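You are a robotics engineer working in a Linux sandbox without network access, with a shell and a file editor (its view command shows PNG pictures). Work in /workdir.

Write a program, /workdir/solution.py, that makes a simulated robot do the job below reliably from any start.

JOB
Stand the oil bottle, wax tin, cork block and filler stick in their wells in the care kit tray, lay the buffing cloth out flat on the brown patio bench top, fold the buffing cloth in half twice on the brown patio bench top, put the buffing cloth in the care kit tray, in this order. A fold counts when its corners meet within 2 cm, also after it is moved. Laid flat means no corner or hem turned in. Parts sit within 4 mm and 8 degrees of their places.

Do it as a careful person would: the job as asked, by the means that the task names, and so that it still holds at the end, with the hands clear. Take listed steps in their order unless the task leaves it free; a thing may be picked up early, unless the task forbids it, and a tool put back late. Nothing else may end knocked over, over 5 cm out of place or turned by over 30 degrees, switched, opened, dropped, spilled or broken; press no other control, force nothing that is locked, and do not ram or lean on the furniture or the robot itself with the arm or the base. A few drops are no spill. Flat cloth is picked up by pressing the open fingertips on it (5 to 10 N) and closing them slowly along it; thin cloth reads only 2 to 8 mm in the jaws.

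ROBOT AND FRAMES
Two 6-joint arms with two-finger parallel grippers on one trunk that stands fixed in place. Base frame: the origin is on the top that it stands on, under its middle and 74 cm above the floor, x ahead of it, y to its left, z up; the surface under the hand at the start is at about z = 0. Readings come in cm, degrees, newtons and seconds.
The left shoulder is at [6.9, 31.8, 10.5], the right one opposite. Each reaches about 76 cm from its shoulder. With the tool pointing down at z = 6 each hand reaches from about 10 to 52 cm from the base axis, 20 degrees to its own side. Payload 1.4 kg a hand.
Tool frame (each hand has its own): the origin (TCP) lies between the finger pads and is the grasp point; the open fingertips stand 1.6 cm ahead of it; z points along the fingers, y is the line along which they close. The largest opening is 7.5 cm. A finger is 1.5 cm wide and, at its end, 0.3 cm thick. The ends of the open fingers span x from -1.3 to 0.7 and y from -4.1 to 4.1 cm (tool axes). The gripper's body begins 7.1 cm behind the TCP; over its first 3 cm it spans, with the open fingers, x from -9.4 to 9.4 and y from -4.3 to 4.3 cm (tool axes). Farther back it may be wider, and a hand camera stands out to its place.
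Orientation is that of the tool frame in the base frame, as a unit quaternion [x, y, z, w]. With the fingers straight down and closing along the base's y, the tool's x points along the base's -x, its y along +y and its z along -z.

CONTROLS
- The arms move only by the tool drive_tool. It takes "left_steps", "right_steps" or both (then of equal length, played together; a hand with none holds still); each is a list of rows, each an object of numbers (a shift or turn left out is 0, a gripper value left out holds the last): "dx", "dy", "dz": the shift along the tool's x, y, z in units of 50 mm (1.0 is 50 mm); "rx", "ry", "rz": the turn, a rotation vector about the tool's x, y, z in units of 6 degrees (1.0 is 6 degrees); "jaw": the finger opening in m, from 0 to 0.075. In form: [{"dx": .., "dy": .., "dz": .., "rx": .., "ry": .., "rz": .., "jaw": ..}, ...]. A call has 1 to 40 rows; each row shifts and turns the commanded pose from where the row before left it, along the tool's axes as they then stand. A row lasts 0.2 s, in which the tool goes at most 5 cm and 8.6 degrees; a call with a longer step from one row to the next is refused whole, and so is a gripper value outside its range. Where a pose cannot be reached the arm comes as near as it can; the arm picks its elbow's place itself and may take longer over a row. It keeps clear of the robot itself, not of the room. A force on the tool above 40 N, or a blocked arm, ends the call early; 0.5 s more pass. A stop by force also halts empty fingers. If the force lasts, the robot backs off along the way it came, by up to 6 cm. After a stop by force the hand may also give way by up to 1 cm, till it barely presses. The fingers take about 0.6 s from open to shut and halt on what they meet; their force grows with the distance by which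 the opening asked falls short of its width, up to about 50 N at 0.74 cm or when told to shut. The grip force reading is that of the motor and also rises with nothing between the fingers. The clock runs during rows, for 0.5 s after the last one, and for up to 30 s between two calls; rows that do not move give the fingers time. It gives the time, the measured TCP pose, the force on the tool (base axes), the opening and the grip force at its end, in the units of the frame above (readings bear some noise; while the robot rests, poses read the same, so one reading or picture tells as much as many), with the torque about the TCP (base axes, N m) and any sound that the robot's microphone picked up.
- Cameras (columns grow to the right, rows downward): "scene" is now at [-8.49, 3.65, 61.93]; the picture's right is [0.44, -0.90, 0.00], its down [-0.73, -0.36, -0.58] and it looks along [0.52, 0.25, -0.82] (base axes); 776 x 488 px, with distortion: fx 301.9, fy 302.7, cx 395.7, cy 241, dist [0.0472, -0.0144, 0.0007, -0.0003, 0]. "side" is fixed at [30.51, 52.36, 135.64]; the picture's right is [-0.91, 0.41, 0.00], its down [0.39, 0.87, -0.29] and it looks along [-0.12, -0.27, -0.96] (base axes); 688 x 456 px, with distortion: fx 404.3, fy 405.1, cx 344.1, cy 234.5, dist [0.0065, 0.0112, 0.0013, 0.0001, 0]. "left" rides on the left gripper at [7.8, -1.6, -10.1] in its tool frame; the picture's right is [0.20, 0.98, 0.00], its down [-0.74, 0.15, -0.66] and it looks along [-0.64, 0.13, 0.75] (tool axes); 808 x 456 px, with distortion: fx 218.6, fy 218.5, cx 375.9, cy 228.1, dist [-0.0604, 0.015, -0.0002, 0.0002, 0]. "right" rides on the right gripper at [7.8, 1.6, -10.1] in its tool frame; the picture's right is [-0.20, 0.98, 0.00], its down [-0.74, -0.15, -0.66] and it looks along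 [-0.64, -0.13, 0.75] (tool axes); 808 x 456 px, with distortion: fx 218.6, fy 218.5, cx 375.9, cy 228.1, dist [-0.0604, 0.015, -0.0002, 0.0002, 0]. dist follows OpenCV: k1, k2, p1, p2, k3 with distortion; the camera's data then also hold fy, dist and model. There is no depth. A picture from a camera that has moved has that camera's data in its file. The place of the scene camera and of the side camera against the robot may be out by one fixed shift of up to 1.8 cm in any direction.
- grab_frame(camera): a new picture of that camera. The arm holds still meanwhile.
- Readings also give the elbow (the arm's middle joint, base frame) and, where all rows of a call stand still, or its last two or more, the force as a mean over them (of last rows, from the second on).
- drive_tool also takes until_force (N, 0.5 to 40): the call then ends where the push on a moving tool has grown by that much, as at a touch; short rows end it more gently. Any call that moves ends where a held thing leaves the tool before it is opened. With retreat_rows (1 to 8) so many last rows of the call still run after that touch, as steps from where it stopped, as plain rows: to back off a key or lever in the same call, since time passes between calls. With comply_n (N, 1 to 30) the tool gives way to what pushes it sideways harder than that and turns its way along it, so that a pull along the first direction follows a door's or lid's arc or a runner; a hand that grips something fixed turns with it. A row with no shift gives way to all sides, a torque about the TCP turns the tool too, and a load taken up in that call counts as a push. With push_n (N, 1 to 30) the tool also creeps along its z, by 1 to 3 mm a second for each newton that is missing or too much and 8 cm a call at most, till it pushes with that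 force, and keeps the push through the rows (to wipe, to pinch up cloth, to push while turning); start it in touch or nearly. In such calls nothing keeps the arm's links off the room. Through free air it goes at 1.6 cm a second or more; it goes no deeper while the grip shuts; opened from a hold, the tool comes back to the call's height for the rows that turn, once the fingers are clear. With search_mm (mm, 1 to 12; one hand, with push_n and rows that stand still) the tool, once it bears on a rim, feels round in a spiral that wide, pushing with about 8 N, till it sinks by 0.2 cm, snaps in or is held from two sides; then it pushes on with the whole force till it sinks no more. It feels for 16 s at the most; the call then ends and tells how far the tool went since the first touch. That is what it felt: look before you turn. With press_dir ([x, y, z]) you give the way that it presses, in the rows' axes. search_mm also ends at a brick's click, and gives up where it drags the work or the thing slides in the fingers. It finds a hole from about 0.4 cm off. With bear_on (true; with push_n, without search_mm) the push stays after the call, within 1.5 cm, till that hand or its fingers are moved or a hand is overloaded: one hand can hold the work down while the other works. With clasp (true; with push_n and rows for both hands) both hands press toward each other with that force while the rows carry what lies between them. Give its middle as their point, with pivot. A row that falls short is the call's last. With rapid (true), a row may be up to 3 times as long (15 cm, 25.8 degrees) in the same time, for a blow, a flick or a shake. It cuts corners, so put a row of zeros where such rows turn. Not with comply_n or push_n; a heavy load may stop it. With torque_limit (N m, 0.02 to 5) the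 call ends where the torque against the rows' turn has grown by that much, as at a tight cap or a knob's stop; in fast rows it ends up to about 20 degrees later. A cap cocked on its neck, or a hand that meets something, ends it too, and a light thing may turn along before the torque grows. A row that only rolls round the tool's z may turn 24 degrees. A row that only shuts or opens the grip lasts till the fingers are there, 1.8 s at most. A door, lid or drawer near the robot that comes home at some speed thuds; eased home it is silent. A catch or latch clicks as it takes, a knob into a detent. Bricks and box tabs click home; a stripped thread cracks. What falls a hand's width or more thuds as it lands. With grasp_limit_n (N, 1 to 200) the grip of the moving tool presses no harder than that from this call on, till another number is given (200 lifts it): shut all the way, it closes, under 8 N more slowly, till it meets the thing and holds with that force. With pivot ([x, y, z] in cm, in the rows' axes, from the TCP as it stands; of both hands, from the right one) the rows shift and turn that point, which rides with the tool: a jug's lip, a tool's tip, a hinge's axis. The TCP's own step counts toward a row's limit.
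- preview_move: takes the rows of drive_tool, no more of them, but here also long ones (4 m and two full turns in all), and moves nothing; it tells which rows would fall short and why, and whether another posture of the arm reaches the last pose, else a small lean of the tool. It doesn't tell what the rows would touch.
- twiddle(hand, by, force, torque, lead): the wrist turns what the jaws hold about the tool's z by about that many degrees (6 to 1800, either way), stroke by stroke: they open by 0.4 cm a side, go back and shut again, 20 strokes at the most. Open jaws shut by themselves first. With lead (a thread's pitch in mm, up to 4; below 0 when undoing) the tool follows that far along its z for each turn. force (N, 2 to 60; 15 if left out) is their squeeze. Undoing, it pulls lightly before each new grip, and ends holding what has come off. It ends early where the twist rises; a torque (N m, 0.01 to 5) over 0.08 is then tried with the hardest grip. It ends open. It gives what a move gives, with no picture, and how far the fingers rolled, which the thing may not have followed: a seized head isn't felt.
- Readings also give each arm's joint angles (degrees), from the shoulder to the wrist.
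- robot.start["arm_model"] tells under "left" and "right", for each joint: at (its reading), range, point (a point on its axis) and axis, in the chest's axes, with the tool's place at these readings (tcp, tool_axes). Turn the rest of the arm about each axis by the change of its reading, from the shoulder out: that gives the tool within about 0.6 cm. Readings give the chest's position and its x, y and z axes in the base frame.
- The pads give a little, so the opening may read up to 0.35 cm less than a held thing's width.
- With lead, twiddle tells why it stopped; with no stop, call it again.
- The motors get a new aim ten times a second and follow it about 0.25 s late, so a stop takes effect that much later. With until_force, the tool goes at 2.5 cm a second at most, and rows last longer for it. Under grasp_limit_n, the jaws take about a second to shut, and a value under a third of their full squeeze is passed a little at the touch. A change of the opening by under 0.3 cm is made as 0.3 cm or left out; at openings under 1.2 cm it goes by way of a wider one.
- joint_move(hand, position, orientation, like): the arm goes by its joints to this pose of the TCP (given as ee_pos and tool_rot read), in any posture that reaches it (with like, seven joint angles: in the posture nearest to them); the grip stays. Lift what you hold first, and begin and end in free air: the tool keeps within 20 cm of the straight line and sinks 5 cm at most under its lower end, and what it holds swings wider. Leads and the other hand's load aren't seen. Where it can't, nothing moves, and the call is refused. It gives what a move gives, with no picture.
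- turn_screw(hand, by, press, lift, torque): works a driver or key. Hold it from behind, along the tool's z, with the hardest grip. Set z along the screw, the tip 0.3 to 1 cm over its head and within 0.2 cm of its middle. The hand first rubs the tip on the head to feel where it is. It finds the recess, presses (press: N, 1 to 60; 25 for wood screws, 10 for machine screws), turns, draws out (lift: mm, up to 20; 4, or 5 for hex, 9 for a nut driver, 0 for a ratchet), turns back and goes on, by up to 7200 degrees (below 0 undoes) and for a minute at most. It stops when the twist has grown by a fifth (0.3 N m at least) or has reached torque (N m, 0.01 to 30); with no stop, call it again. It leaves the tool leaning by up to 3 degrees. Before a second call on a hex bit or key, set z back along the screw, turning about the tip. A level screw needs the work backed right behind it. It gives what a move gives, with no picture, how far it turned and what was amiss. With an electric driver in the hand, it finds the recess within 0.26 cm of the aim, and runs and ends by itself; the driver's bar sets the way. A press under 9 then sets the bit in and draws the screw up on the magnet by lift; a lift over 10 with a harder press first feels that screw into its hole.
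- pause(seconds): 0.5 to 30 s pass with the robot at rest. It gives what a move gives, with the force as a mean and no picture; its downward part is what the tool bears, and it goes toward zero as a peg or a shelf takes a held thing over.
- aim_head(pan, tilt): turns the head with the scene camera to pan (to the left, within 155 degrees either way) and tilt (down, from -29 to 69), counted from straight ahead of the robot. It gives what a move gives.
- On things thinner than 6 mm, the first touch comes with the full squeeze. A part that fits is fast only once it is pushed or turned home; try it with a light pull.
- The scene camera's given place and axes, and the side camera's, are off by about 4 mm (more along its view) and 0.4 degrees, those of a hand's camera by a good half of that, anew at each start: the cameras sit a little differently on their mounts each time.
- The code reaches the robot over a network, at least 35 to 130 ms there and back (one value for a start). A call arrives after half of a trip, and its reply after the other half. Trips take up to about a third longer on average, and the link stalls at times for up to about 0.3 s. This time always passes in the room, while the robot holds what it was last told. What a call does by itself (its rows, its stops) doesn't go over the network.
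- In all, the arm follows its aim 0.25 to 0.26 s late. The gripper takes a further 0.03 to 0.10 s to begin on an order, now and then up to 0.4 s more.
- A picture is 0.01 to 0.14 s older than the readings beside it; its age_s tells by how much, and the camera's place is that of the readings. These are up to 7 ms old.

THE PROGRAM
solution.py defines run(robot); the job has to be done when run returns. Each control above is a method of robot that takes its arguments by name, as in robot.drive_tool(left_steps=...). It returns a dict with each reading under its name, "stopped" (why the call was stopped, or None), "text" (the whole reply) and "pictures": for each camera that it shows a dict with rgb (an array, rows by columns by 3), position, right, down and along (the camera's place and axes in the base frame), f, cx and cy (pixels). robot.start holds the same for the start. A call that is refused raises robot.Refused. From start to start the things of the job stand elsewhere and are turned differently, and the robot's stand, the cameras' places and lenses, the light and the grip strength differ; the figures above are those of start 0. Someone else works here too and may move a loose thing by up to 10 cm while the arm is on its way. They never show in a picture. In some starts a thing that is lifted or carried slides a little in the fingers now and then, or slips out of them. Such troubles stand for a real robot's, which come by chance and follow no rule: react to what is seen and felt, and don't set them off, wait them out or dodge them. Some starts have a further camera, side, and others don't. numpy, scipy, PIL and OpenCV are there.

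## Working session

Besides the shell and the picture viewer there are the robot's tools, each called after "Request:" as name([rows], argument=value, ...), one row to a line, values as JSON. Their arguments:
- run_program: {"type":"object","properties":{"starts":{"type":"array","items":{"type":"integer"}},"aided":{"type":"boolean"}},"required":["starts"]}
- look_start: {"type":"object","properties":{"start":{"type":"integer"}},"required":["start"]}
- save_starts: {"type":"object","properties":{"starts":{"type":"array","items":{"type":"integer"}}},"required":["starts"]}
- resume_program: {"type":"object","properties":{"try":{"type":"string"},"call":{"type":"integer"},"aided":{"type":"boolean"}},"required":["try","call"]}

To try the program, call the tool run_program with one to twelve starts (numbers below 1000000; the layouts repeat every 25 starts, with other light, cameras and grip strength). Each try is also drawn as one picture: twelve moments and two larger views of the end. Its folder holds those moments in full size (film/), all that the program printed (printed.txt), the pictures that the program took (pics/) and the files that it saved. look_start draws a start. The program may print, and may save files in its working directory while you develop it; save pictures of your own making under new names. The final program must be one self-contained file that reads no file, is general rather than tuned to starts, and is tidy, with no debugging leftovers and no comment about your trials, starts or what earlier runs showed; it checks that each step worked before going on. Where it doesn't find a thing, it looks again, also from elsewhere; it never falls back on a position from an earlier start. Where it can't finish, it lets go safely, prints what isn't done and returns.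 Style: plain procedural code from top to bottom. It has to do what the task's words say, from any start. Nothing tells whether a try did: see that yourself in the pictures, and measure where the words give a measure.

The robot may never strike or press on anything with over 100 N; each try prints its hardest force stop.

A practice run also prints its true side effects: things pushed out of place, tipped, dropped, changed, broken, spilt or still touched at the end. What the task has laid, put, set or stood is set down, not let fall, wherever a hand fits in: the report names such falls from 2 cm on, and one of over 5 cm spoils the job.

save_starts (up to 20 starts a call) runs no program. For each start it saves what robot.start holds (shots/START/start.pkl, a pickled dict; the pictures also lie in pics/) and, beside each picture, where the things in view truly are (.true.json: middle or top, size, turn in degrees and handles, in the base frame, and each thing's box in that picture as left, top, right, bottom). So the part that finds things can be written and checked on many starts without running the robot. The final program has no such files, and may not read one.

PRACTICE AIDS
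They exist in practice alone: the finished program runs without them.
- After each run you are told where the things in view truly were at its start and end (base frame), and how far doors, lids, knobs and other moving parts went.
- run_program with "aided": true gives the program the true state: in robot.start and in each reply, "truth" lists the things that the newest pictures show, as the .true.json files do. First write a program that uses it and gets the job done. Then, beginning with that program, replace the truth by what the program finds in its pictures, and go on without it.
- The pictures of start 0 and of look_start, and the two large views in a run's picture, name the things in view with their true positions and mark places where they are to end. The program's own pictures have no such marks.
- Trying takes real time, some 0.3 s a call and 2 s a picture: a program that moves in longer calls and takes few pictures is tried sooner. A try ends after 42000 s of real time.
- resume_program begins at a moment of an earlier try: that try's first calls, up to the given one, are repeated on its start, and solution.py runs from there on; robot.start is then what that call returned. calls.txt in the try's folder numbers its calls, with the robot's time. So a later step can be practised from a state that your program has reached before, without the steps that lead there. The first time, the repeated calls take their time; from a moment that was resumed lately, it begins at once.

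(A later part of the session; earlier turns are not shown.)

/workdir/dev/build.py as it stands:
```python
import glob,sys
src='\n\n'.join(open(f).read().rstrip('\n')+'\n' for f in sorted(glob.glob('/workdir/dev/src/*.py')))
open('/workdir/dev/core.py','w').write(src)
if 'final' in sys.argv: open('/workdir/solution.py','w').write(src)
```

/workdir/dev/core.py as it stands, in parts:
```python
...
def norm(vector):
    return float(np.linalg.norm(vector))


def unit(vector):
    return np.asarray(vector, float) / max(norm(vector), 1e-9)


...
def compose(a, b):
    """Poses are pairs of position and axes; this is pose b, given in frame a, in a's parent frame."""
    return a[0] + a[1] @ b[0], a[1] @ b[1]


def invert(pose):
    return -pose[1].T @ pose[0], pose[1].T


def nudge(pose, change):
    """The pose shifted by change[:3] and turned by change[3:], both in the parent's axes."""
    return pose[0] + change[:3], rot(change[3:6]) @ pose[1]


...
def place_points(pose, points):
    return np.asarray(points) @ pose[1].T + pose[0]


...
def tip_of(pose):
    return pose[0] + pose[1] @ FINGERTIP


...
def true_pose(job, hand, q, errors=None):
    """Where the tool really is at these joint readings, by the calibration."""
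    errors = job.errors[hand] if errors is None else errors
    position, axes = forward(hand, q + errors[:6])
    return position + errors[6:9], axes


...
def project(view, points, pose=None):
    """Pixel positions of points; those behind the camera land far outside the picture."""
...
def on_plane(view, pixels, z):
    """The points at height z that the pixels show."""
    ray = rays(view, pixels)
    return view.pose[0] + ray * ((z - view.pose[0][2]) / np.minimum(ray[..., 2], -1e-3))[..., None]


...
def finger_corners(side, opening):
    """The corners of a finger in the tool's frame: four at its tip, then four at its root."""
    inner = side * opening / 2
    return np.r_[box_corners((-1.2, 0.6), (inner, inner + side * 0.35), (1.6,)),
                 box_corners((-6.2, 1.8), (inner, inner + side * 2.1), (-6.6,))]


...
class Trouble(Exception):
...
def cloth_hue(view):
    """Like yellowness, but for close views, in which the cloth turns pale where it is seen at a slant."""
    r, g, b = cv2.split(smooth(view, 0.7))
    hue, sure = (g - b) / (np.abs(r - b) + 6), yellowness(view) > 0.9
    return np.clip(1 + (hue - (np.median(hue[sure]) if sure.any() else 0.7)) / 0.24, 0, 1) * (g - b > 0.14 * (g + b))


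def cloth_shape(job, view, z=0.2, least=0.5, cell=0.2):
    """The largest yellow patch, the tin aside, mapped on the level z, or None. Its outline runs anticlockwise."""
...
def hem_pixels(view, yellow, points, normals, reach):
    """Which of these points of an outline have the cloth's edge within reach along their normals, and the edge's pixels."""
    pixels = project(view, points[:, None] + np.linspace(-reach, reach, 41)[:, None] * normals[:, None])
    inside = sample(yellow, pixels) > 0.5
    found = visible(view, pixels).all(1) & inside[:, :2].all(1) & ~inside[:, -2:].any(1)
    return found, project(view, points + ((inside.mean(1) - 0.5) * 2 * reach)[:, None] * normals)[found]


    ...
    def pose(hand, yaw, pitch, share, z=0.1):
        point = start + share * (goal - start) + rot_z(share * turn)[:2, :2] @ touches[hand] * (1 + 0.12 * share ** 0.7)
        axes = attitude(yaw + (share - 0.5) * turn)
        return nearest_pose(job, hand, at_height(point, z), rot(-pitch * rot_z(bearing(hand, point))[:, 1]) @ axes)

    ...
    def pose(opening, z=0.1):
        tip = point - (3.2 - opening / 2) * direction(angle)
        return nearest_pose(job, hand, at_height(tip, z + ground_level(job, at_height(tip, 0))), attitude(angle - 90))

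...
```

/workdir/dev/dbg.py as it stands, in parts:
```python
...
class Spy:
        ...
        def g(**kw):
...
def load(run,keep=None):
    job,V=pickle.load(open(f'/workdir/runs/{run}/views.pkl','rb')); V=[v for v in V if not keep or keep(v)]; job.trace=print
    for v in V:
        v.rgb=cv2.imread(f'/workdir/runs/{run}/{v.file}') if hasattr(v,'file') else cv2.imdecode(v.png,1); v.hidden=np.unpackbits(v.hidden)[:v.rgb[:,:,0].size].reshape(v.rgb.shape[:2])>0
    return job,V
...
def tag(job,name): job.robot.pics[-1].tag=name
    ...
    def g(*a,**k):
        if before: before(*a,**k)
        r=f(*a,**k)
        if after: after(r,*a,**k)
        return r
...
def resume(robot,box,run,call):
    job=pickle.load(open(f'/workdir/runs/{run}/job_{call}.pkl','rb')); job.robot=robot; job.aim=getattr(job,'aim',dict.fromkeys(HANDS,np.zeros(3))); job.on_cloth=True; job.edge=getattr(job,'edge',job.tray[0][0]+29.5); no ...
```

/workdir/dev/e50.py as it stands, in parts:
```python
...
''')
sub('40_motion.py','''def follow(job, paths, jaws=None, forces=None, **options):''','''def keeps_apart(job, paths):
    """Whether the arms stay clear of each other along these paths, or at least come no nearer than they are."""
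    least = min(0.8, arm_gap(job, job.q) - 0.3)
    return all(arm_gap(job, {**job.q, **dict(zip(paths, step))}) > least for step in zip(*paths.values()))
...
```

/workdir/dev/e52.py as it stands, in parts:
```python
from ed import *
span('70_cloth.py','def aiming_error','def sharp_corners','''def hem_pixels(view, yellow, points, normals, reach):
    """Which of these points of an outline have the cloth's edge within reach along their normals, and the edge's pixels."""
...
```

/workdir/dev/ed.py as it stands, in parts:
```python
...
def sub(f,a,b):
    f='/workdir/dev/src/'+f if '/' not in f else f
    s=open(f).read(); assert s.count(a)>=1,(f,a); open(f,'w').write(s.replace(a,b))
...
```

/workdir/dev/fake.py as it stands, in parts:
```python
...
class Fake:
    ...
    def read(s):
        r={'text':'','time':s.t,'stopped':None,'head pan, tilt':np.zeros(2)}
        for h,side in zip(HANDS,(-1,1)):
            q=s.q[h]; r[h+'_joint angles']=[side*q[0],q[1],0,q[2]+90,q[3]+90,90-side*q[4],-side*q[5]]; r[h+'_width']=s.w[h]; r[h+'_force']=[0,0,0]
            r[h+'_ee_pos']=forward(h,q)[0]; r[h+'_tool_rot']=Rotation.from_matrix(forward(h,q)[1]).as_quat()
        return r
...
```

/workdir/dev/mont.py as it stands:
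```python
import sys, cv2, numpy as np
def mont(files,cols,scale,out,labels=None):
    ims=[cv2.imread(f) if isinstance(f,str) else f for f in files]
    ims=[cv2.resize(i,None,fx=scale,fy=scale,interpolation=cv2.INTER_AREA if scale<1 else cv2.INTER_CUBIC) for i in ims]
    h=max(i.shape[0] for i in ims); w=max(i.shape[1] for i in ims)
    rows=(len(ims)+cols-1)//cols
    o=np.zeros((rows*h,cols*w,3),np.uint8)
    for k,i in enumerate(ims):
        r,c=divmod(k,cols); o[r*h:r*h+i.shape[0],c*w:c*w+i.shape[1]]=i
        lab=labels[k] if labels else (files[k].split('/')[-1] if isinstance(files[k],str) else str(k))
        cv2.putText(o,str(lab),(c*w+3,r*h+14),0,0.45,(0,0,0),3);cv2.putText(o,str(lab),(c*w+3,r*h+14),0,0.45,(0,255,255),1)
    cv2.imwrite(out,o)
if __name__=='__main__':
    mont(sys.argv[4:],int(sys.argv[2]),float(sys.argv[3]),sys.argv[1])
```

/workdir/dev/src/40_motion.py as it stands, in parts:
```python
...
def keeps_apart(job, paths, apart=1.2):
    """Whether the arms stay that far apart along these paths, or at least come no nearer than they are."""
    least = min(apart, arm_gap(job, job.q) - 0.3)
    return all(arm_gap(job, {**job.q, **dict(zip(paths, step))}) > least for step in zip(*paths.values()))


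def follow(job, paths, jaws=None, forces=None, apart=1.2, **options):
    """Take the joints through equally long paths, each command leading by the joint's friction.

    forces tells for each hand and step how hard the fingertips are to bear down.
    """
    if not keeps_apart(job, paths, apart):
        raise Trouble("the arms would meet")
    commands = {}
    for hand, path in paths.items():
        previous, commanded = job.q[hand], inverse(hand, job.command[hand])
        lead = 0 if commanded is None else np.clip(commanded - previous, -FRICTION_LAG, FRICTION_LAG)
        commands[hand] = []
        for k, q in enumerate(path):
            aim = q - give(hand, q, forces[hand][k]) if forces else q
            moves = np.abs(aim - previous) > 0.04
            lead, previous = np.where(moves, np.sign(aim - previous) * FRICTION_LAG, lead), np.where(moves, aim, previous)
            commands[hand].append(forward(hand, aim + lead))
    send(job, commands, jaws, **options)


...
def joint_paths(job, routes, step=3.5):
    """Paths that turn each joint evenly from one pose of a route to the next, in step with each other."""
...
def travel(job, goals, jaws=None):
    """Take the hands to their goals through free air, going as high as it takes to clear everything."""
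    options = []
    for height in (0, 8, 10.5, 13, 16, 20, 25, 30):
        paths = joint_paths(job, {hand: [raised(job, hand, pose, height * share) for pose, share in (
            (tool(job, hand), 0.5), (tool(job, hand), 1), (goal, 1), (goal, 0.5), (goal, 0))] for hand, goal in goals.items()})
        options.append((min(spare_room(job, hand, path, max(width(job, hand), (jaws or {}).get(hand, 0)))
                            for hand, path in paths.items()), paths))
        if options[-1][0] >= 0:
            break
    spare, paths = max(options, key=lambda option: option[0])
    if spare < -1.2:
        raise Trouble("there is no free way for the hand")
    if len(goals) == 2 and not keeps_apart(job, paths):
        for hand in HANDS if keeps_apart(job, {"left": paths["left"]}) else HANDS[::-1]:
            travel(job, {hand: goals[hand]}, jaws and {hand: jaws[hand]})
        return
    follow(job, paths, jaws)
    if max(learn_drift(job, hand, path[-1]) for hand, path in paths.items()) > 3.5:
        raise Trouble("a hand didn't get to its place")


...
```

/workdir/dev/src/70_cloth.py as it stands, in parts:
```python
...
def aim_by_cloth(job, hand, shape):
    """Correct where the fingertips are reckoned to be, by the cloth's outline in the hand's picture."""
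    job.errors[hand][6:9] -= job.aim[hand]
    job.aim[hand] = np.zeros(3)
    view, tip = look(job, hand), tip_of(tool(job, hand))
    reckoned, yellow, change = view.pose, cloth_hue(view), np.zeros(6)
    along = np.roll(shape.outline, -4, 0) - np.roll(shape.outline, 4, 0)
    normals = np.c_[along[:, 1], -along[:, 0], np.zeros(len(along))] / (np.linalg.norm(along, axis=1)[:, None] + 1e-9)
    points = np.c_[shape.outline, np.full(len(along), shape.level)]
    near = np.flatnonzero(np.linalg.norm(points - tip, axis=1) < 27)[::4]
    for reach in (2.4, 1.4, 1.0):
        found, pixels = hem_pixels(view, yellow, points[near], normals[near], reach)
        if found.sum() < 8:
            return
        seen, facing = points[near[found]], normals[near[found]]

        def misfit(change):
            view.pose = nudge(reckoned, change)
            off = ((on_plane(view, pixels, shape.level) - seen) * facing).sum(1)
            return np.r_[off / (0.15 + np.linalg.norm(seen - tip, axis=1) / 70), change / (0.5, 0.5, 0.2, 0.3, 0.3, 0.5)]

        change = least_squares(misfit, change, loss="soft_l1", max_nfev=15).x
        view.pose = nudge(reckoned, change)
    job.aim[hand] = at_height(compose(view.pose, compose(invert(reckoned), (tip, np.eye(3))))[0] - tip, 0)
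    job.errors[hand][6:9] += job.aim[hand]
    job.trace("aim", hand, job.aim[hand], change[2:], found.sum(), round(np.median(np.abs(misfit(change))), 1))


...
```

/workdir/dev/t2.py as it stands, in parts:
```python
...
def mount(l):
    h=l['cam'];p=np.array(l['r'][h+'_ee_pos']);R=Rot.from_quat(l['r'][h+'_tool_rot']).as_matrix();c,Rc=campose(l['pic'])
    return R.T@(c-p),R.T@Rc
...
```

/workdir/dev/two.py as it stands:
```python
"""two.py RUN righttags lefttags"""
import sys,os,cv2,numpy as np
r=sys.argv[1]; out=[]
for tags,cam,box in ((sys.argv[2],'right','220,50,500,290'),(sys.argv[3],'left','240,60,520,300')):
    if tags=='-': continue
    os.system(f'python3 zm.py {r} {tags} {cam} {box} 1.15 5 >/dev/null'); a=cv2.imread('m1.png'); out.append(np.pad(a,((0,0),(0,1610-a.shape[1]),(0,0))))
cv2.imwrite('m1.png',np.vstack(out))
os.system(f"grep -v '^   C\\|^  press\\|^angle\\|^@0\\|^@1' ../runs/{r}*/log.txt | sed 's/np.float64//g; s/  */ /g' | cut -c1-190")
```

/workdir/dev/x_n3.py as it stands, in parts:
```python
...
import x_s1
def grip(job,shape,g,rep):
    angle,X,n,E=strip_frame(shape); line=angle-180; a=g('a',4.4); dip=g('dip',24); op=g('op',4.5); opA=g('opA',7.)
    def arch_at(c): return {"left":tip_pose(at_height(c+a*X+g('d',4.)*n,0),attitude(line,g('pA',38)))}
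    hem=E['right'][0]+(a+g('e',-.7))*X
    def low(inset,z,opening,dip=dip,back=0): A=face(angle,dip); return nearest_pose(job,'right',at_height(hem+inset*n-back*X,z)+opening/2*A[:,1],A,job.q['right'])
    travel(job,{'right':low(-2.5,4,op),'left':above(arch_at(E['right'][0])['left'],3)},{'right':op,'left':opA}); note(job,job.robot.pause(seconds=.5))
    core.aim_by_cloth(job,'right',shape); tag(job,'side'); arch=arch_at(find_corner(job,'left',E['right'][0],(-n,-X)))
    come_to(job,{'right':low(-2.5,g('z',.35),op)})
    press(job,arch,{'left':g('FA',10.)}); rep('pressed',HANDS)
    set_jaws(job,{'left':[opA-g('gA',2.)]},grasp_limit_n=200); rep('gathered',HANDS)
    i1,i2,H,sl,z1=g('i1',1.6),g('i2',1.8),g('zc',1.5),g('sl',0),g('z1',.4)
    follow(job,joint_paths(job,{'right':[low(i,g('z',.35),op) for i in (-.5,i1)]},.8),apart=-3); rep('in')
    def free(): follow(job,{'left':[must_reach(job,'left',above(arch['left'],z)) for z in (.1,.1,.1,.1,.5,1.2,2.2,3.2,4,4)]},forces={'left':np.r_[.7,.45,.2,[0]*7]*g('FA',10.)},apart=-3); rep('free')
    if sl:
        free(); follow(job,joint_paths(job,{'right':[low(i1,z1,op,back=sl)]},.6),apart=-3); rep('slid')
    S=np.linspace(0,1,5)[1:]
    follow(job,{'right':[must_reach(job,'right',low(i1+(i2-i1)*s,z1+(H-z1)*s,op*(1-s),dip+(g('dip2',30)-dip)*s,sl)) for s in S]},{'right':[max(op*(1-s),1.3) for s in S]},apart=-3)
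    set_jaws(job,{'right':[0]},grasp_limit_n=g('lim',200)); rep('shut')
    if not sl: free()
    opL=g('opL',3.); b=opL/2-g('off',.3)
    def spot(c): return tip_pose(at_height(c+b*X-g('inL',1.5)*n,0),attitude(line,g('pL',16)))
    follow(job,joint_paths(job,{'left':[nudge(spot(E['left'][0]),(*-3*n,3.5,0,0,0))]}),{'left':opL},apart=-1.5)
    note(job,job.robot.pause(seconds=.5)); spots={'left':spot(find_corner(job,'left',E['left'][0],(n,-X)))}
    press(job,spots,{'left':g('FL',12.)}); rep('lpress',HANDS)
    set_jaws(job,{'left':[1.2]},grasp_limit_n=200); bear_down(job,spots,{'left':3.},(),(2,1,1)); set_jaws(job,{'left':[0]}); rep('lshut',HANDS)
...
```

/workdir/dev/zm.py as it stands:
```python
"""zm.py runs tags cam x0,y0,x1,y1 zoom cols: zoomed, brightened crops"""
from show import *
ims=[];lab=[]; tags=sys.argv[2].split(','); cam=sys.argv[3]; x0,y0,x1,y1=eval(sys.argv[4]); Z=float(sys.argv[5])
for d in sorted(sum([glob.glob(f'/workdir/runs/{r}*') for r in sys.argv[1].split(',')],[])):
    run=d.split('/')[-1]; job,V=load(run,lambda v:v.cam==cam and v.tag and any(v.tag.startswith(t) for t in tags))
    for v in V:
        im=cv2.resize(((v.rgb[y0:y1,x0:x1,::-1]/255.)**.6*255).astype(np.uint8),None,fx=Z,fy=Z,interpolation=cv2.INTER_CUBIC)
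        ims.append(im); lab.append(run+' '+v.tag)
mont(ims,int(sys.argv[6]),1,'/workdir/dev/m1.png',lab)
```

Request:
resume_program(try="163_start130", call=357, aided=true)

```text
start 130: the program ran to its end; ended at 715 s after 14 calls; force stops 0; side effects: none; picture: runs/174_start130/film.png
truly, at the start (base frame, cm): worktop oil bottle middle [50.2, 34.7, 5.2], turned 119.0 degrees; wax tin middle [39.8, -10.5, 1.9], turned -20.0 degrees; cork block middle [54.2, 0.0, 1.9], turned 137.0 degrees; filler stick middle [59.3, 22.9, 3.4], turned 0.0 degrees; buffing cloth middle [9.4, 66.1, 2.1], its own corners [[22.5, 68.5, 0.4], [10.2, 70.7, 0.1], [-3.1, 69.0, 0.1], [5.3, 56.1, 0.1]], 20% lying open; brown patio bench top top [27.0, -15.0, 0.0], turned -90.0 degrees; care kit tray top [28.6, 17.0, 0.6], turned -90.0 degrees; care kit tray middle [32.5, 17.0, 1.8], turned 90.0 degrees
truly, at the end (base frame, cm): worktop oil bottle middle [44.7, 8.1, 5.8], turned 55.0 degrees; wax tin middle [44.5, 14.8, 2.5], turned -19.0 degrees; cork block middle [44.6, 21.9, 2.5], turned -90.0 degrees; filler stick middle [44.7, 26.8, 4.0], turned -13.0 degrees; buffing cloth middle [37.9, -20.5, 0.2], its own corners [[22.4, -32.4, 0.3], [56.6, -24.8, 0.3], [57.2, -25.1, 0.2], [22.7, -32.3, 0.1]], 51% lying open; brown patio bench top top [27.0, -15.0, 0.0], turned -90.0 degrees; care kit tray top [28.6, 17.0, 0.6], turned -90.0 degrees; care kit carton middle [4.5, -61.0, 5.5], turned 96.0 degrees
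```

```bash
cd /workdir/dev; python3 two.py 174 gathered,in,shut,free,lshut,top,placed,opened,out,end gathered,lpress,lshut,placed,out
```

```text
VARIANT run='125_start130',call=7,d=2,opA=6.2,a=4.4,e=-.5,out=5,over=4.6
aim right [ 0.85 -1.15 0. ] [ 0.1 0.11 -0.09 0.04] 55 0.2
 corner left [ 22.21 -32.86] [(-0.0), (0.45)] [0, 13, 0, 13]
FAILED shape,g,rep)
 ~~~~^^^^^^^^^^^^^^^^^
 File "solution.py", line 13, in grip
 come_to(job,{'right':low(-2.5,g('z',.35),op)})
 ~~~~~~~^^^^^^^^^^^^^^^^^^^^^^^^^^^^^^^^^^^^^^^
 File "/workdir/dev/core.py", line 785, in come_to
 glide(job, {hand: [pose] for hand, pose in goals.items()}, step)
 ~~~~~^^^^^^^^^^^^^^^^^^^^^^^^^^^^^^^^^^^^^^^^^^^^^^^^^^^^^^^^^^^
 File "/workdir/dev/core.py", line 714, in glide
 follow(job, {hand: [must_reach(job, hand, blend(route[leg], route[leg + 1], mark - leg)) for leg, mark in places]
 ~~~~~~^^^^^^^^^^^^^^^^^^^^^^^^^^^^^^^^^^^^^^^^^^^^^^^^^^^^^^^^^^^^^^^^^^^^^^^^^^^^^^^^^^^^^^^^^^^^^^^^^^^^^^^^^^^
 for hand, route in routes.items()}, jaws)
 ^^^^^^^^^^^^^^^^^^^^^^^^^^^^^^^^^^^^^^^^^
 File "/workdir/dev/core.py", line 673, in follow
 raise Trouble("the arms would meet")
core.Trouble: the arms would meet
Traceback (most recent call last):
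  File "/workdir/dev/zm.py", line 9, in <module>
    mont(ims,int(sys.argv[6]),1,'/workdir/dev/m1.png',lab)
    ~~~~^^^^^^^^^^^^^^^^^^^^^^^^^^^^^^^^^^^^^^^^^^^^^^^^^^
  File "/workdir/dev/mont.py", line 5, in mont
    h=max(i.shape[0] for i in ims); w=max(i.shape[1] for i in ims)
ValueError: max() iterable argument is empty
Traceback (most recent call last):
  File "/workdir/dev/zm.py", line 9, in <module>
    mont(ims,int(sys.argv[6]),1,'/workdir/dev/m1.png',lab)
    ~~~~^^^^^^^^^^^^^^^^^^^^^^^^^^^^^^^^^^^^^^^^^^^^^^^^^^
  File "/workdir/dev/mont.py", line 5, in mont
    h=max(i.shape[0] for i in ims); w=max(i.shape[1] for i in ims)
ValueError: max() iterable argument is empty
```

View /workdir/dev/m1.png

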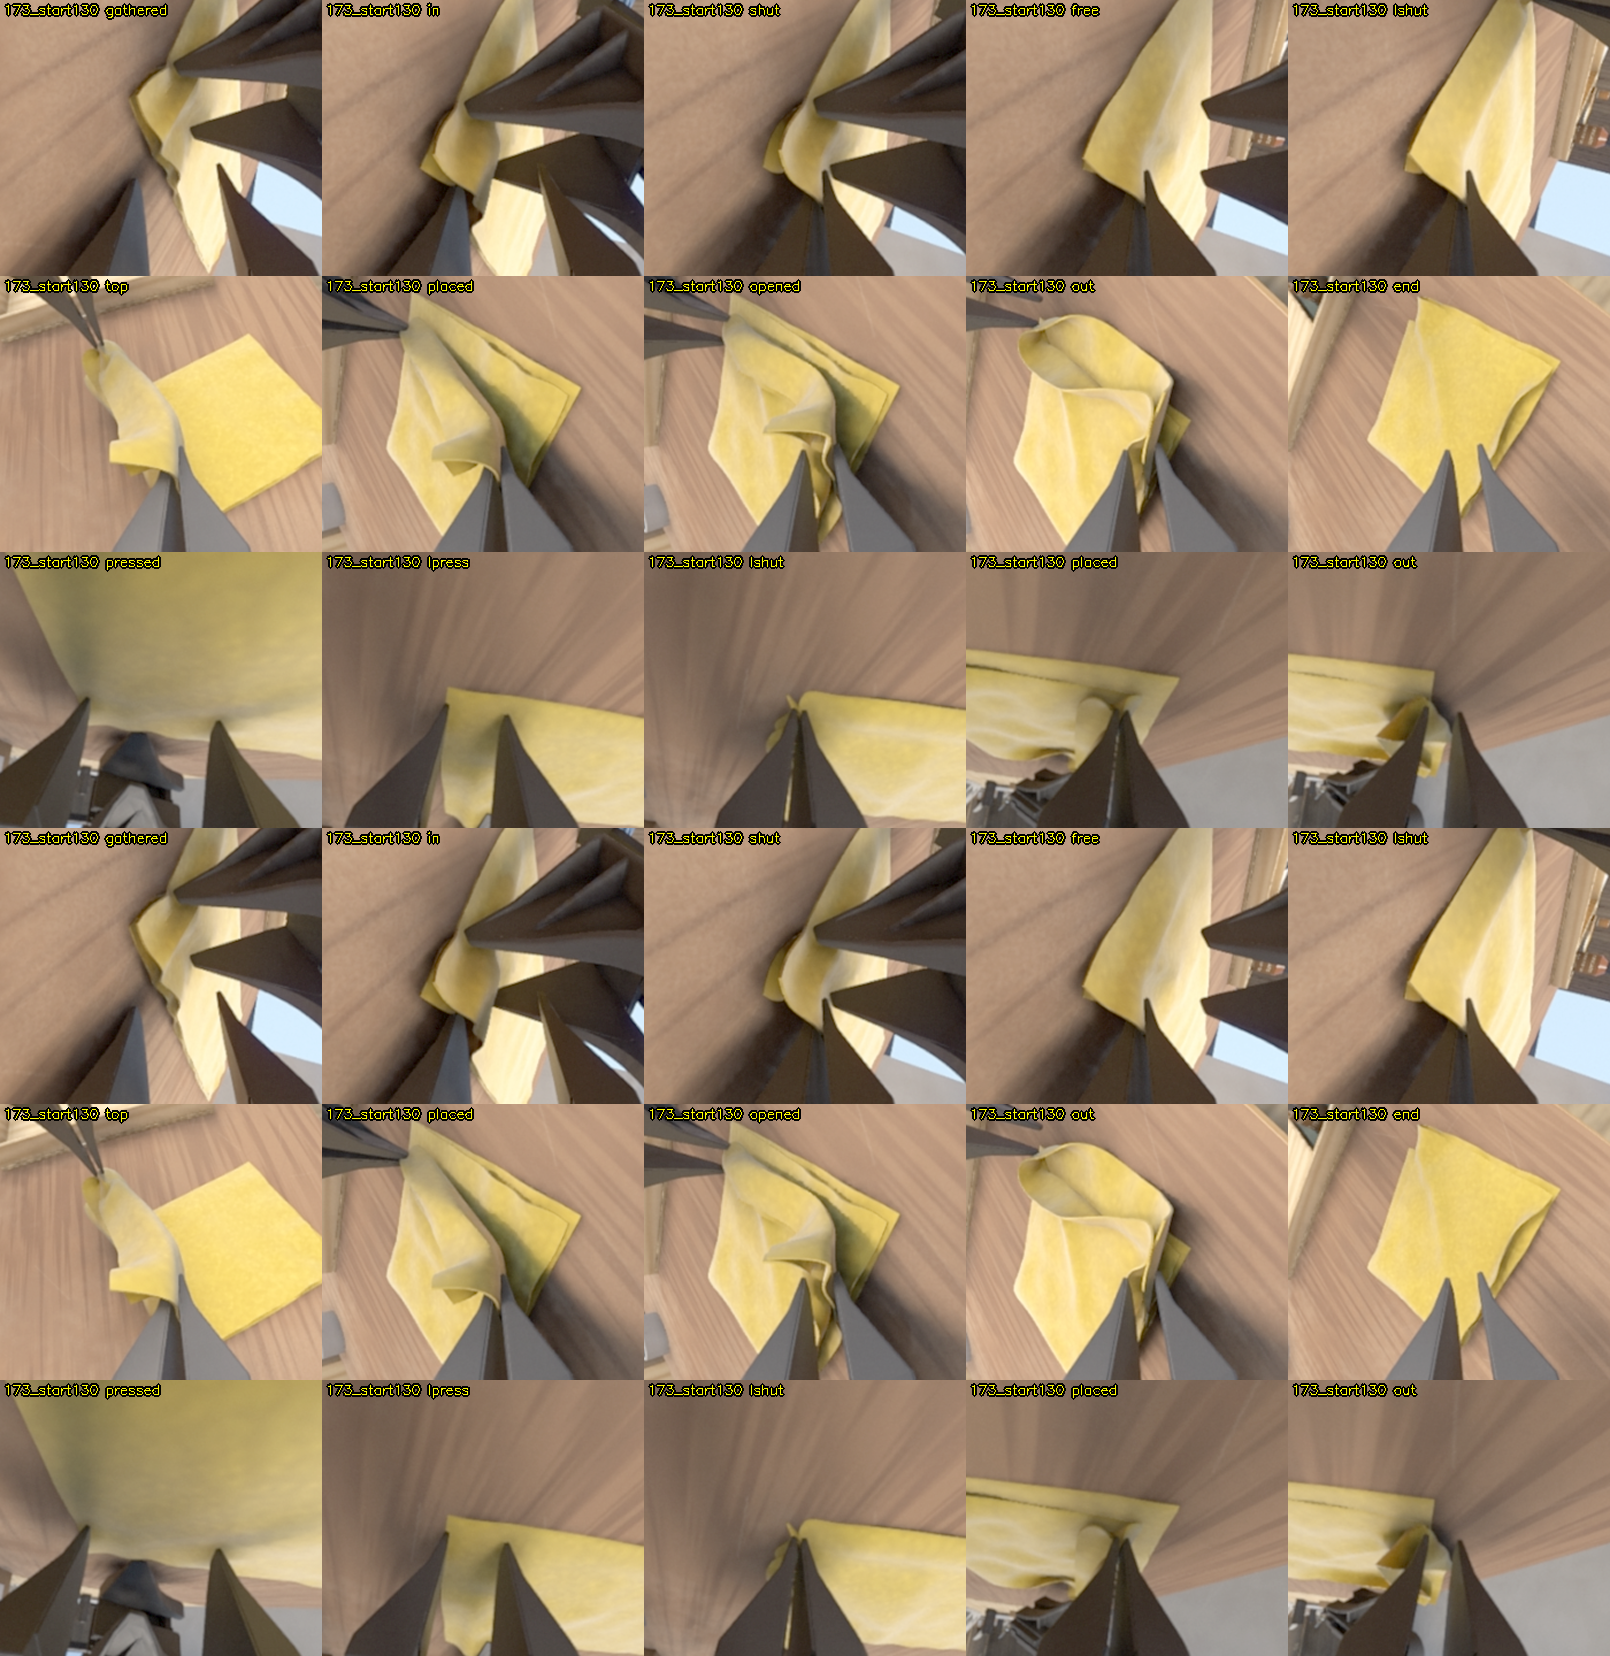

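```bash
cd /workdir/dev; grep -n "on_cloth" src/*.py | head; grep -n "apart=" src/*.py; cat > t124.py <<'EOF'
from show import *
job,V=load('174_start130',lambda v:v.tag in('corner','side'))
ims=[]
for v in V:
    im=((v.rgb[:,:,::-1]/255.)**.7*255).astype(np.uint8); im[v.hidden]=im[v.hidden]//2+(60,0,0); ims.append(im)
cv2.imwrite('m1.png',np.hstack(ims))
EOF
python3 t124.py; sed -i 's/^r=sys.argv\[1\]; out=\[\]/r=sys.argv[1]; out=[]/; s/    os.system(f.python3 zm.py/    cv2.imwrite("m1.png",np.zeros((8,8,3),np.uint8)); os.system(f'"'"'python3 zm.py/' two.py; cat two.py
```

```text
src/40_motion.py:82:            if not row or not job.on_cloth or stops > 8:
src/50_looking.py:101:        aim=dict.fromkeys(HANDS, np.zeros(3)), on_cloth=False,
src/76_fold.py:173:    job.edge, job.on_cloth = bench_edge(job), True
src/40_motion.py:93:def keeps_apart(job, paths, apart=1.2):
src/40_motion.py:99:def follow(job, paths, jaws=None, forces=None, apart=1.2, **options):
src/76_fold.py:68:        follow(job, joint_paths(job, routes, 2), apart=-1.5)
"""two.py RUN righttags lefttags"""
import sys,os,cv2,numpy as np
r=sys.argv[1]; out=[]
for tags,cam,box in ((sys.argv[2],'right','220,50,500,290'),(sys.argv[3],'left','240,60,520,300')):
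    if tags=='-': continue
    cv2.imwrite("m1.png",np.zeros((8,8,3),np.uint8)); os.system(f'python3 zm.py {r} {tags} {cam} {box} 1.15 5 >/dev/null'); a=cv2.imread('m1.png'); out.append(np.pad(a,((0,0),(0,1610-a.shape[1]),(0,0))))
cv2.imwrite('m1.png',np.vstack(out))
os.system(f"grep -v '^   C\\|^  press\\|^angle\\|^@0\\|^@1' ../runs/{r}*/log.txt | sed 's/np.float64//g; s/  */ /g' | cut -c1-190")
```

View /workdir/dev/m1.png

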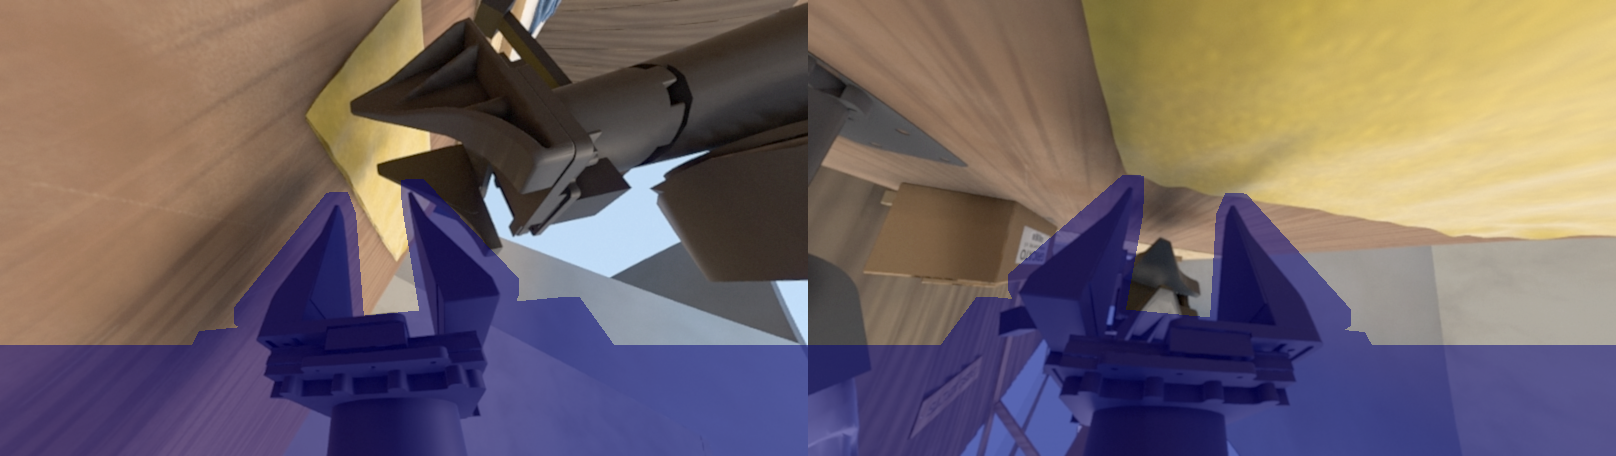

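```bash
cd /workdir/dev; cat > t124.py <<'EOF'
from show import *
ims=[]
for run,tags in (('174_start130',('corner','side')),('173_start130',('pressed',))):
  job,V=load(run,lambda v:v.tag in tags)
  for v in V:
    im=((v.rgb[:,:,::-1]/255.)**.7*255).astype(np.uint8); im=cv2.resize(im[60:260,280:480],None,fx=2,fy=2)
    C=np.array(v.truth['buffing cloth']['own_corners']); X=unit(C[1]-C[0]); n=np.cross(UP,X)
    for P,col in ((np.array([C[0]+k*X for k in range(9)]+[C[0]+k*n for k in range(9)]),(0,0,255)),*[(place_points(true_pose(job,h,v.arms[h]),np.r_[finger_corners(1,v.reading[h+'_width'])[:4],finger_corners(-1,v.reading[h+'_width'])[:4]]),(255,0,0)) for h in HANDS]):
        for p in project(v,P): cv2.circle(im,tuple(((p-(280,60))*2).astype(int).tolist()),2,col,-1)
    print(v.cam,v.pose[0].round(1),[((tip_of(true_pose(job,h,v.arms[h]))-C[0])@np.c_[X,n,UP]).round(1) for h in HANDS],job.aim)
    ims.append(im)
cv2.imwrite('m1.png',np.hstack(ims))
EOF
python3 t124.py
```

```text
right [ 15.5 -40.8  12.8] [array([4.2, 1.4, 2.9]), array([ 3.7, -2.8,  5.8])] {'left': array([-0.21, -0.28,  0.  ]), 'right': array([ 0.85, -1.15,  0.  ])}
left [ 22.2 -17.5   7.6] [array([4.3, 1.5, 2.9]), array([ 3.7, -2.8,  5.8])] {'left': array([-0.21, -0.28,  0.  ]), 'right': array([ 0.85, -1.15,  0.  ])}
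left [ 21.6 -15.9   4.9] [array([ 4.1,  3.6, -0.1]), array([ 3.7, -1.3,  1.8])] {'left': array([-0.21, -0.28,  0.  ]), 'right': array([ 0.84, -1.16,  0.  ])}
right [ 17.  -42.7   8.5] [array([ 4.1,  3.6, -0.1]), array([ 3.7, -1.2,  1.8])] {'left': array([-0.21, -0.28,  0.  ]), 'right': array([ 0.84, -1.16,  0.  ])}
```

View /workdir/dev/m1.png

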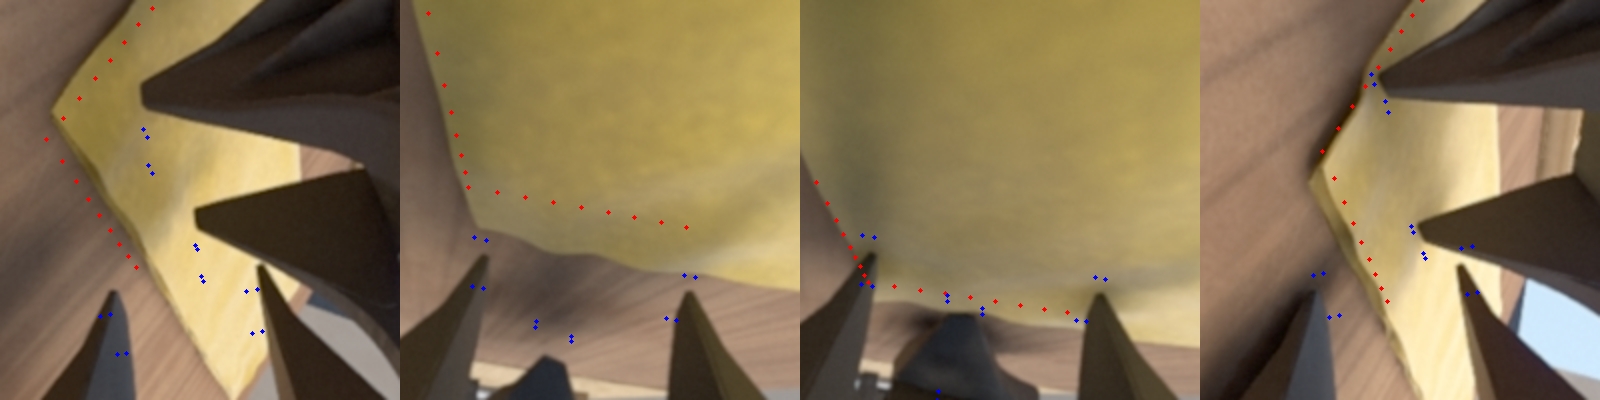

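```bash
cd /workdir/dev; cat > t125.py <<'EOF'
from show import *
import core
def fit(view,tip,shape,zp,far):
    reckoned, yellow, change = view.pose, cloth_hue(view), np.zeros(6)
    along = np.roll(shape.outline, -4, 0) - np.roll(shape.outline, 4, 0)
    normals = np.c_[along[:, 1], -along[:, 0], np.zeros(len(along))] / (np.linalg.norm(along, axis=1)[:, None] + 1e-9)
    points = np.c_[shape.outline, np.full(len(along), shape.level)]-.25*normals
    near = np.flatnonzero(np.linalg.norm(points - tip, axis=1) < far)[::4]
    for reach in (4,2.4, 1.4, 1.0):
        found, pixels = hem_pixels(view, yellow, points[near], normals[near], reach)
        if found.sum() < 8: view.pose=reckoned; return
        seen, facing = points[near[found]], normals[near[found]]
        def misfit(change):
            view.pose = nudge(reckoned, change)
            off = ((on_plane(view, pixels, shape.level) - seen) * facing).sum(1)
            return np.r_[off / (0.15 + np.linalg.norm(seen - tip, axis=1) / 70), change / (0.6, 0.6, zp, 0.3, 0.3, 0.5)]
        change = least_squares(misfit, change, loss="soft_l1", max_nfev=15).x
        view.pose = nudge(reckoned, change)
    aim=compose(view.pose, compose(invert(reckoned), (tip, np.eye(3))))[0] - tip; m=np.median(np.abs(misfit(change))); view.pose=reckoned
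    return aim.round(1),change[3:].round(1),int(found.sum()),float(round(m,1))
for run in ('172_start130','173_start130','174_start130'):
  job,V=load(run); job.trace=lambda *a:None; S=[v for v in V if v.cam=='scene' and v.tag.startswith('fold1')][0]; shape=cloth_shape(job,S)
  for v in [v for v in V if v.tag in('side','corner','pressed')][:4]:
    tip=compose(v.pose,invert(job.mount[v.cam])); tip=tip_of(tip)
    print(run,v.tag,v.cam,*[fit(v,tip,shape,zp,far) for zp,far in ((.2,27),(.7,27),(.7,40))])
EOF
python3 t125.py
```

```text
172_start130 side right (array([ 1.2, -0.6, -0.1]), array([-0.2,  0. ,  0.1]), 56, 0.2) (array([ 1.2, -0.5, -0.2]), array([-0. , -0. ,  0.1]), 55, 0.2) (array([ 1.1, -0.7,  0. ]), array([-0.2, -0.8, -0.1]), 75, 0.2)
172_start130 corner left (array([ 0.4,  0.4, -0.1]), array([ 0.1, -0. ,  0.3]), 14, 0.3) (array([-0.3,  0.5, -1.5]), array([ 0.2, -0.6, -0.1]), 37, 0.3) (array([-0.3,  0.2, -1.7]), array([ 0.2, -1. , -0.3]), 47, 0.5)
172_start130 pressed left (array([-0. ,  0.5, -1. ]), array([ 1.3, -0.7, -0.2]), 27, 0.5) (array([-0.1,  0.2, -1.1]), array([ 0.3, -1. , -0.2]), 29, 0.4) (array([-0.1,  0.2, -1.1]), array([ 0.4, -1. , -0.1]), 33, 0.4)
172_start130 pressed right (array([-0.3,  0.9, -0.1]), array([-0. ,  0.7, -1.4]), 48, 0.3) (array([-0.2,  0.9, -0.1]), array([-0. ,  0.7, -1.4]), 48, 0.3) (array([-0.3,  0.9, -0.1]), array([-0. ,  0.7, -1.4]), 49, 0.3)
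173_start130 side right (array([ 1.2, -0.7, -0.1]), array([-0.1, -0. ,  0.1]), 57, 0.2) (array([ 1.2, -0.7, -0.1]), array([-0. , -0.1,  0.1]), 57, 0.3) (array([ 1.1, -0.8,  0. ]), array([-0.1, -0.4,  0.1]), 73, 0.3)
173_start130 corner left (array([ 0.5,  0.4, -0.1]), array([ 0.1, -0. ,  0.4]), 14, 0.4) (array([-0.3,  0.3, -1.7]), array([ 0.2, -0.7, -0.2]), 39, 0.4) (array([-0.3,  0.4, -1.7]), array([ 0.4, -0.8, -0.2]), 50, 0.4)
173_start130 pressed left (array([-0. ,  0.2, -1. ]), array([ 1.2, -0.8, -0.3]), 32, 0.5) (array([-0.1,  0.1, -1.1]), array([ 0.3, -1. , -0.2]), 30, 0.5) (array([-0.1, -0. , -1.2]), array([ 0.2, -1. , -0.2]), 30, 0.6)
173_start130 pressed right (array([ 0.2,  1.6, -0.5]), array([-0.1,  0.6, -0.7]), 63, 0.6) (array([ 0.2,  1.7, -0.6]), array([ 0.1,  0.6, -0.8]), 62, 0.5) (array([ 0.1,  1.4, -0.4]), array([-0.2, -0.3, -1.5]), 69, 0.5)
174_start130 side right (array([ 1.2, -0.7, -0.1]), array([-0.1, -0.1,  0.1]), 55, 0.2) (array([ 1.2, -0.7, -0.1]), array([-0. , -0.1,  0.1]), 55, 0.2) (array([ 1.1, -0.8,  0. ]), array([-0.2, -0.3, -0. ]), 66, 0.3)
174_start130 corner left (array([-0.4,  0.6, -1.4]), array([ 0.6, -0.8, -0.5]), 46, 0.3) (array([-0.4,  0.3, -1.5]), array([ 0.2, -0.9, -0.3]), 45, 0.4) (array([-0.4,  0.7, -1.3]), array([ 0.2, -1.1, -0.2]), 51, 0.4)
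```

```bash
cd /workdir/dev; python3 - <<'EOF'
from ed import *
sub('70_cloth.py','for reach in (2.4, 1.4, 1.0):','for reach in (4.0, 2.4, 1.4, 1.0):')
sub('70_cloth.py','change / (0.5, 0.5, 0.2, 0.3, 0.3, 0.5)','change / (0.6, 0.6, 0.5, 0.3, 0.3, 0.5)')
sub('40_motion.py','''def keeps_apart(job, paths, apart=1.2):
    """Whether the arms stay that far apart along these paths, or at least come no nearer than they are."""
    least = min(apart,''','''def keeps_apart(job, paths):
    """Whether the arms keep their berth along these paths, or at least come no nearer than they are."""
    least = min(job.berth,''')
sub('40_motion.py','forces=None, apart=1.2, **options','forces=None, **options')
sub('40_motion.py','keeps_apart(job, paths, apart):','keeps_apart(job, paths):')
sub('76_fold.py','joint_paths(job, routes, 2), apart=-1.5)','joint_paths(job, routes, 2))')
sub('50_looking.py','on_cloth=False,','on_cloth=False, berth=1.2,')
import re
s=open('x_n3.py').read(); s=re.sub(r',apart=-[\d.]+','',s).replace("def grip(job,shape,g,rep):\n","def grip(job,shape,g,rep):\n    job.berth=-5\n")
for k,a,b in (('d','4.','2.3'),('opA','7.','6.2'),('e','-.7','-.5'),('out','3.','5.'),('over','4.3','4.6')): s=s.replace(f"g('{k}',{a})",f"g('{k}',{b})")
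open('x_n3.py','w').write(s)
s=open('dbg.py').read().replace("job.on_cloth=True;","job.on_cloth=True; job.berth=1.2;"); open('dbg.py','w').write(s)
EOF
python3 build.py; cp x_n3.py ../solution.py; echo "run='125_start130',call=7" > queue.txt
```

```text
(no output)
```

Request:
resume_program(try="163_start130", call=357, aided=true)

```text
start 130: the program ran to its end; ended at 772 s after 68 calls; force stops 0; side effects: none; picture: runs/175_start130/film.png
truly, at the start (base frame, cm): worktop oil bottle middle [50.2, 34.7, 5.2], turned 119.0 degrees; wax tin middle [39.8, -10.5, 1.9], turned -20.0 degrees; cork block middle [54.2, 0.0, 1.9], turned 137.0 degrees; filler stick middle [59.3, 22.9, 3.4], turned 0.0 degrees; buffing cloth middle [9.4, 66.1, 2.1], its own corners [[22.5, 68.5, 0.4], [10.2, 70.7, 0.1], [-3.1, 69.0, 0.1], [5.3, 56.1, 0.1]], 20% lying open; brown patio bench top top [27.0, -15.0, 0.0], turned -90.0 degrees; care kit tray top [28.6, 17.0, 0.6], turned -90.0 degrees; care kit tray middle [32.5, 17.0, 1.8], turned 90.0 degrees
truly, at the end (base frame, cm): worktop oil bottle middle [44.7, 8.1, 5.8], turned 55.0 degrees; wax tin middle [44.5, 14.8, 2.5], turned -19.0 degrees; cork block middle [44.6, 21.9, 2.5], turned -90.0 degrees; filler stick middle [44.7, 26.8, 4.0], turned -13.0 degrees; buffing cloth middle [45.7, -19.0, 0.5], its own corners [[56.9, -25.0, 0.1], [54.2, -25.5, 0.3], [54.9, -25.7, 0.1], [49.6, -26.5, 3.8]], 27% lying open; brown patio bench top top [27.0, -15.0, 0.0], turned -90.0 degrees; care kit tray top [28.6, 17.0, 0.6], turned -90.0 degrees; care kit carton middle [4.5, -61.0, 5.5], turned 96.0 degrees
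```

```bash
cd /workdir/dev; python3 two.py 175 gathered,in,shut,free,lshut,top,placed,opened,out,end gathered,lpress,lshut,placed,out
```

```text
VARIANT run='125_start130',call=7
aim right [ 0.82 -1.22 0. ] [ 0.18 0.04 -0.11 0.11] 54 0.2
 corner left [ 22.2 -32.78] [(-0.0), (0.31)] [0, 13, 0, 13]
pressed B [ 57.1 -25.1 0.2] rel [-0.5 0.4 0.1] [-35.6 0.4 1.2] [-35.2 -0. 0.1] MAX 35.6 | held-tip [-4.1 1.8 -1.2] [-3.6 1.4 -2.3] z 2.6 w [6.25, 4.54] 
gathered B [ 56.4 -25.6 0.3] rel [-0.6 0.3 0.1] [-34.1 0.6 0.2] [-33.8 0.4 -0.2] MAX 34.1 | held-tip [-3.4 1.6 -2.1] [-3.1 1.5 -2.5] z 2.6 w [4.06, 4.54] 
in B [ 56.4 -25.6 0.3] rel [-0.6 0.3 0.1] [-33.9 0.5 0.5] [-33.4 0.3 0.2] MAX 33.9 | held-tip [-3.2 -2. -2. ] [-2.8 -2.2 -2.3] z 2.8 w [4.06, 4.53] 
shut B [ 55.9 -26.3 0.2] rel [-0.6 0.4 0.2] [-32.4 1.4 1.5] [-32.2 1.3 1.1] MAX 32.4 | held-tip [-2.4 -1.4 0.3] [-2.3 -1.5 -0.1] z 1.4 w [4.05, 0.2] 
free B [ 55.9 -26.3 0.2] rel [-0.6 0.4 0.2] [-32.5 1.3 1.6] [-32.2 1.4 1.1] MAX 32.6 | held-tip [-2.6 -1.5 0.4] [-2.2 -1.4 -0.1] z 1.4 w [4.04, 0.2] 
 corner left [ 17.9 -17.15] [(-1.39), (1.25)] [13, 7, 13, 8]
lpress B [ 55.8 -26.3 0.3] rel [-0.6 0.3 0.1] [-32.4 1.3 1.6] [-32.1 1.3 1. ] MAX 32.5 | held-tip [-2.5 -1.5 0.5] [-2.2 -1.5 -0.1] z 1.4 w [3.01, 0.2] 
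lshut B [ 54.9 -25.5 0.2] rel [-0.6 0.3 0.1] [-31.7 0.6 2.1] [-31.4 0.5 1.1] MAX 31.8 | held-tip [-2.5 -1.3 0.8] [-2.2 -1.5 -0.2] z 1.5 w [0.38, 0.2] 
top B [ 54.9 -25.5 0.2] rel [-0.6 0.3 0.1] [-17.3 1.2 13.6] [-17.6 1.7 13.3] MAX 22.1 | held-tip [-0.9 -0.5 3.3] [-1.2 -0. 3. ] z 10.5 w [0.2, 0.18] 
 corner left [51.83 -8.78] [(0.04), (0.02)] [13, 13, 13, 13]
 corner right [ 54.32 -26.6 ] [(-1.6), (0.64)] [13, 13, 13, 13]
near B [ 54.9 -25.5 0.2] rel [-0.6 0.3 0.1] [-4.9 1. 10.2] [-5.5 1.9 10.5] MAX 12.0 | held-tip [ 1.5 -0.5 3.2] [0.9 0.5 3.5] z 7.2 w [0.2, 0.18] 
placed B [ 54.9 -25.6 0.3] rel [-0.6 0.3 0.1] [-3.4 -0.1 4.5] [-4. 0.9 5.1] MAX 6.5 | held-tip [ 1.9 -0.2 2.6] [1.3 0.8 3.2] z 2.2 w [0.2, 0.18] 
opened B [ 54.9 -25.7 0.2] rel [-0.6 0.3 0.1] [-3.7 1. 4.9] [-5.5 1.4 5. ] MAX 7.6 | held-tip [1.6 0.9 2.9] [-0.2 1.3 3. ] z 2.2 w [1.6, 1.57] 
out B [ 54.9 -25.7 0.1] rel [-0.6 0.3 0.2] [2.1 0.2 0. ] [-5.1 0.4 3.9] MAX 8.2 | held-tip [ 3.3 0.5 -1.8] [-3.9 0.7 2.1] z 1.9 w [1.6, 1.57] 
end B [ 54.9 -25.7 0.1] rel [-0.6 0.3 0.2] [2.1 0.2 0. ] [-5.3 0.4 3.7] MAX 8.3 | held-tip [ 7.2 4. -10.3] [-0.3 4.2 -6.6] z 10.4 w [1.6, 1.57] 
@2 fold call 68 t 772 open 0.27 cover 0.29 sides [19.2 18.8 18.9 18.5] gaps [2.7 0.4 0.4 1.3] pairs [0.8 2.1 2.8 5.9 6.5 8.3] w [1.6, 1.57]
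```

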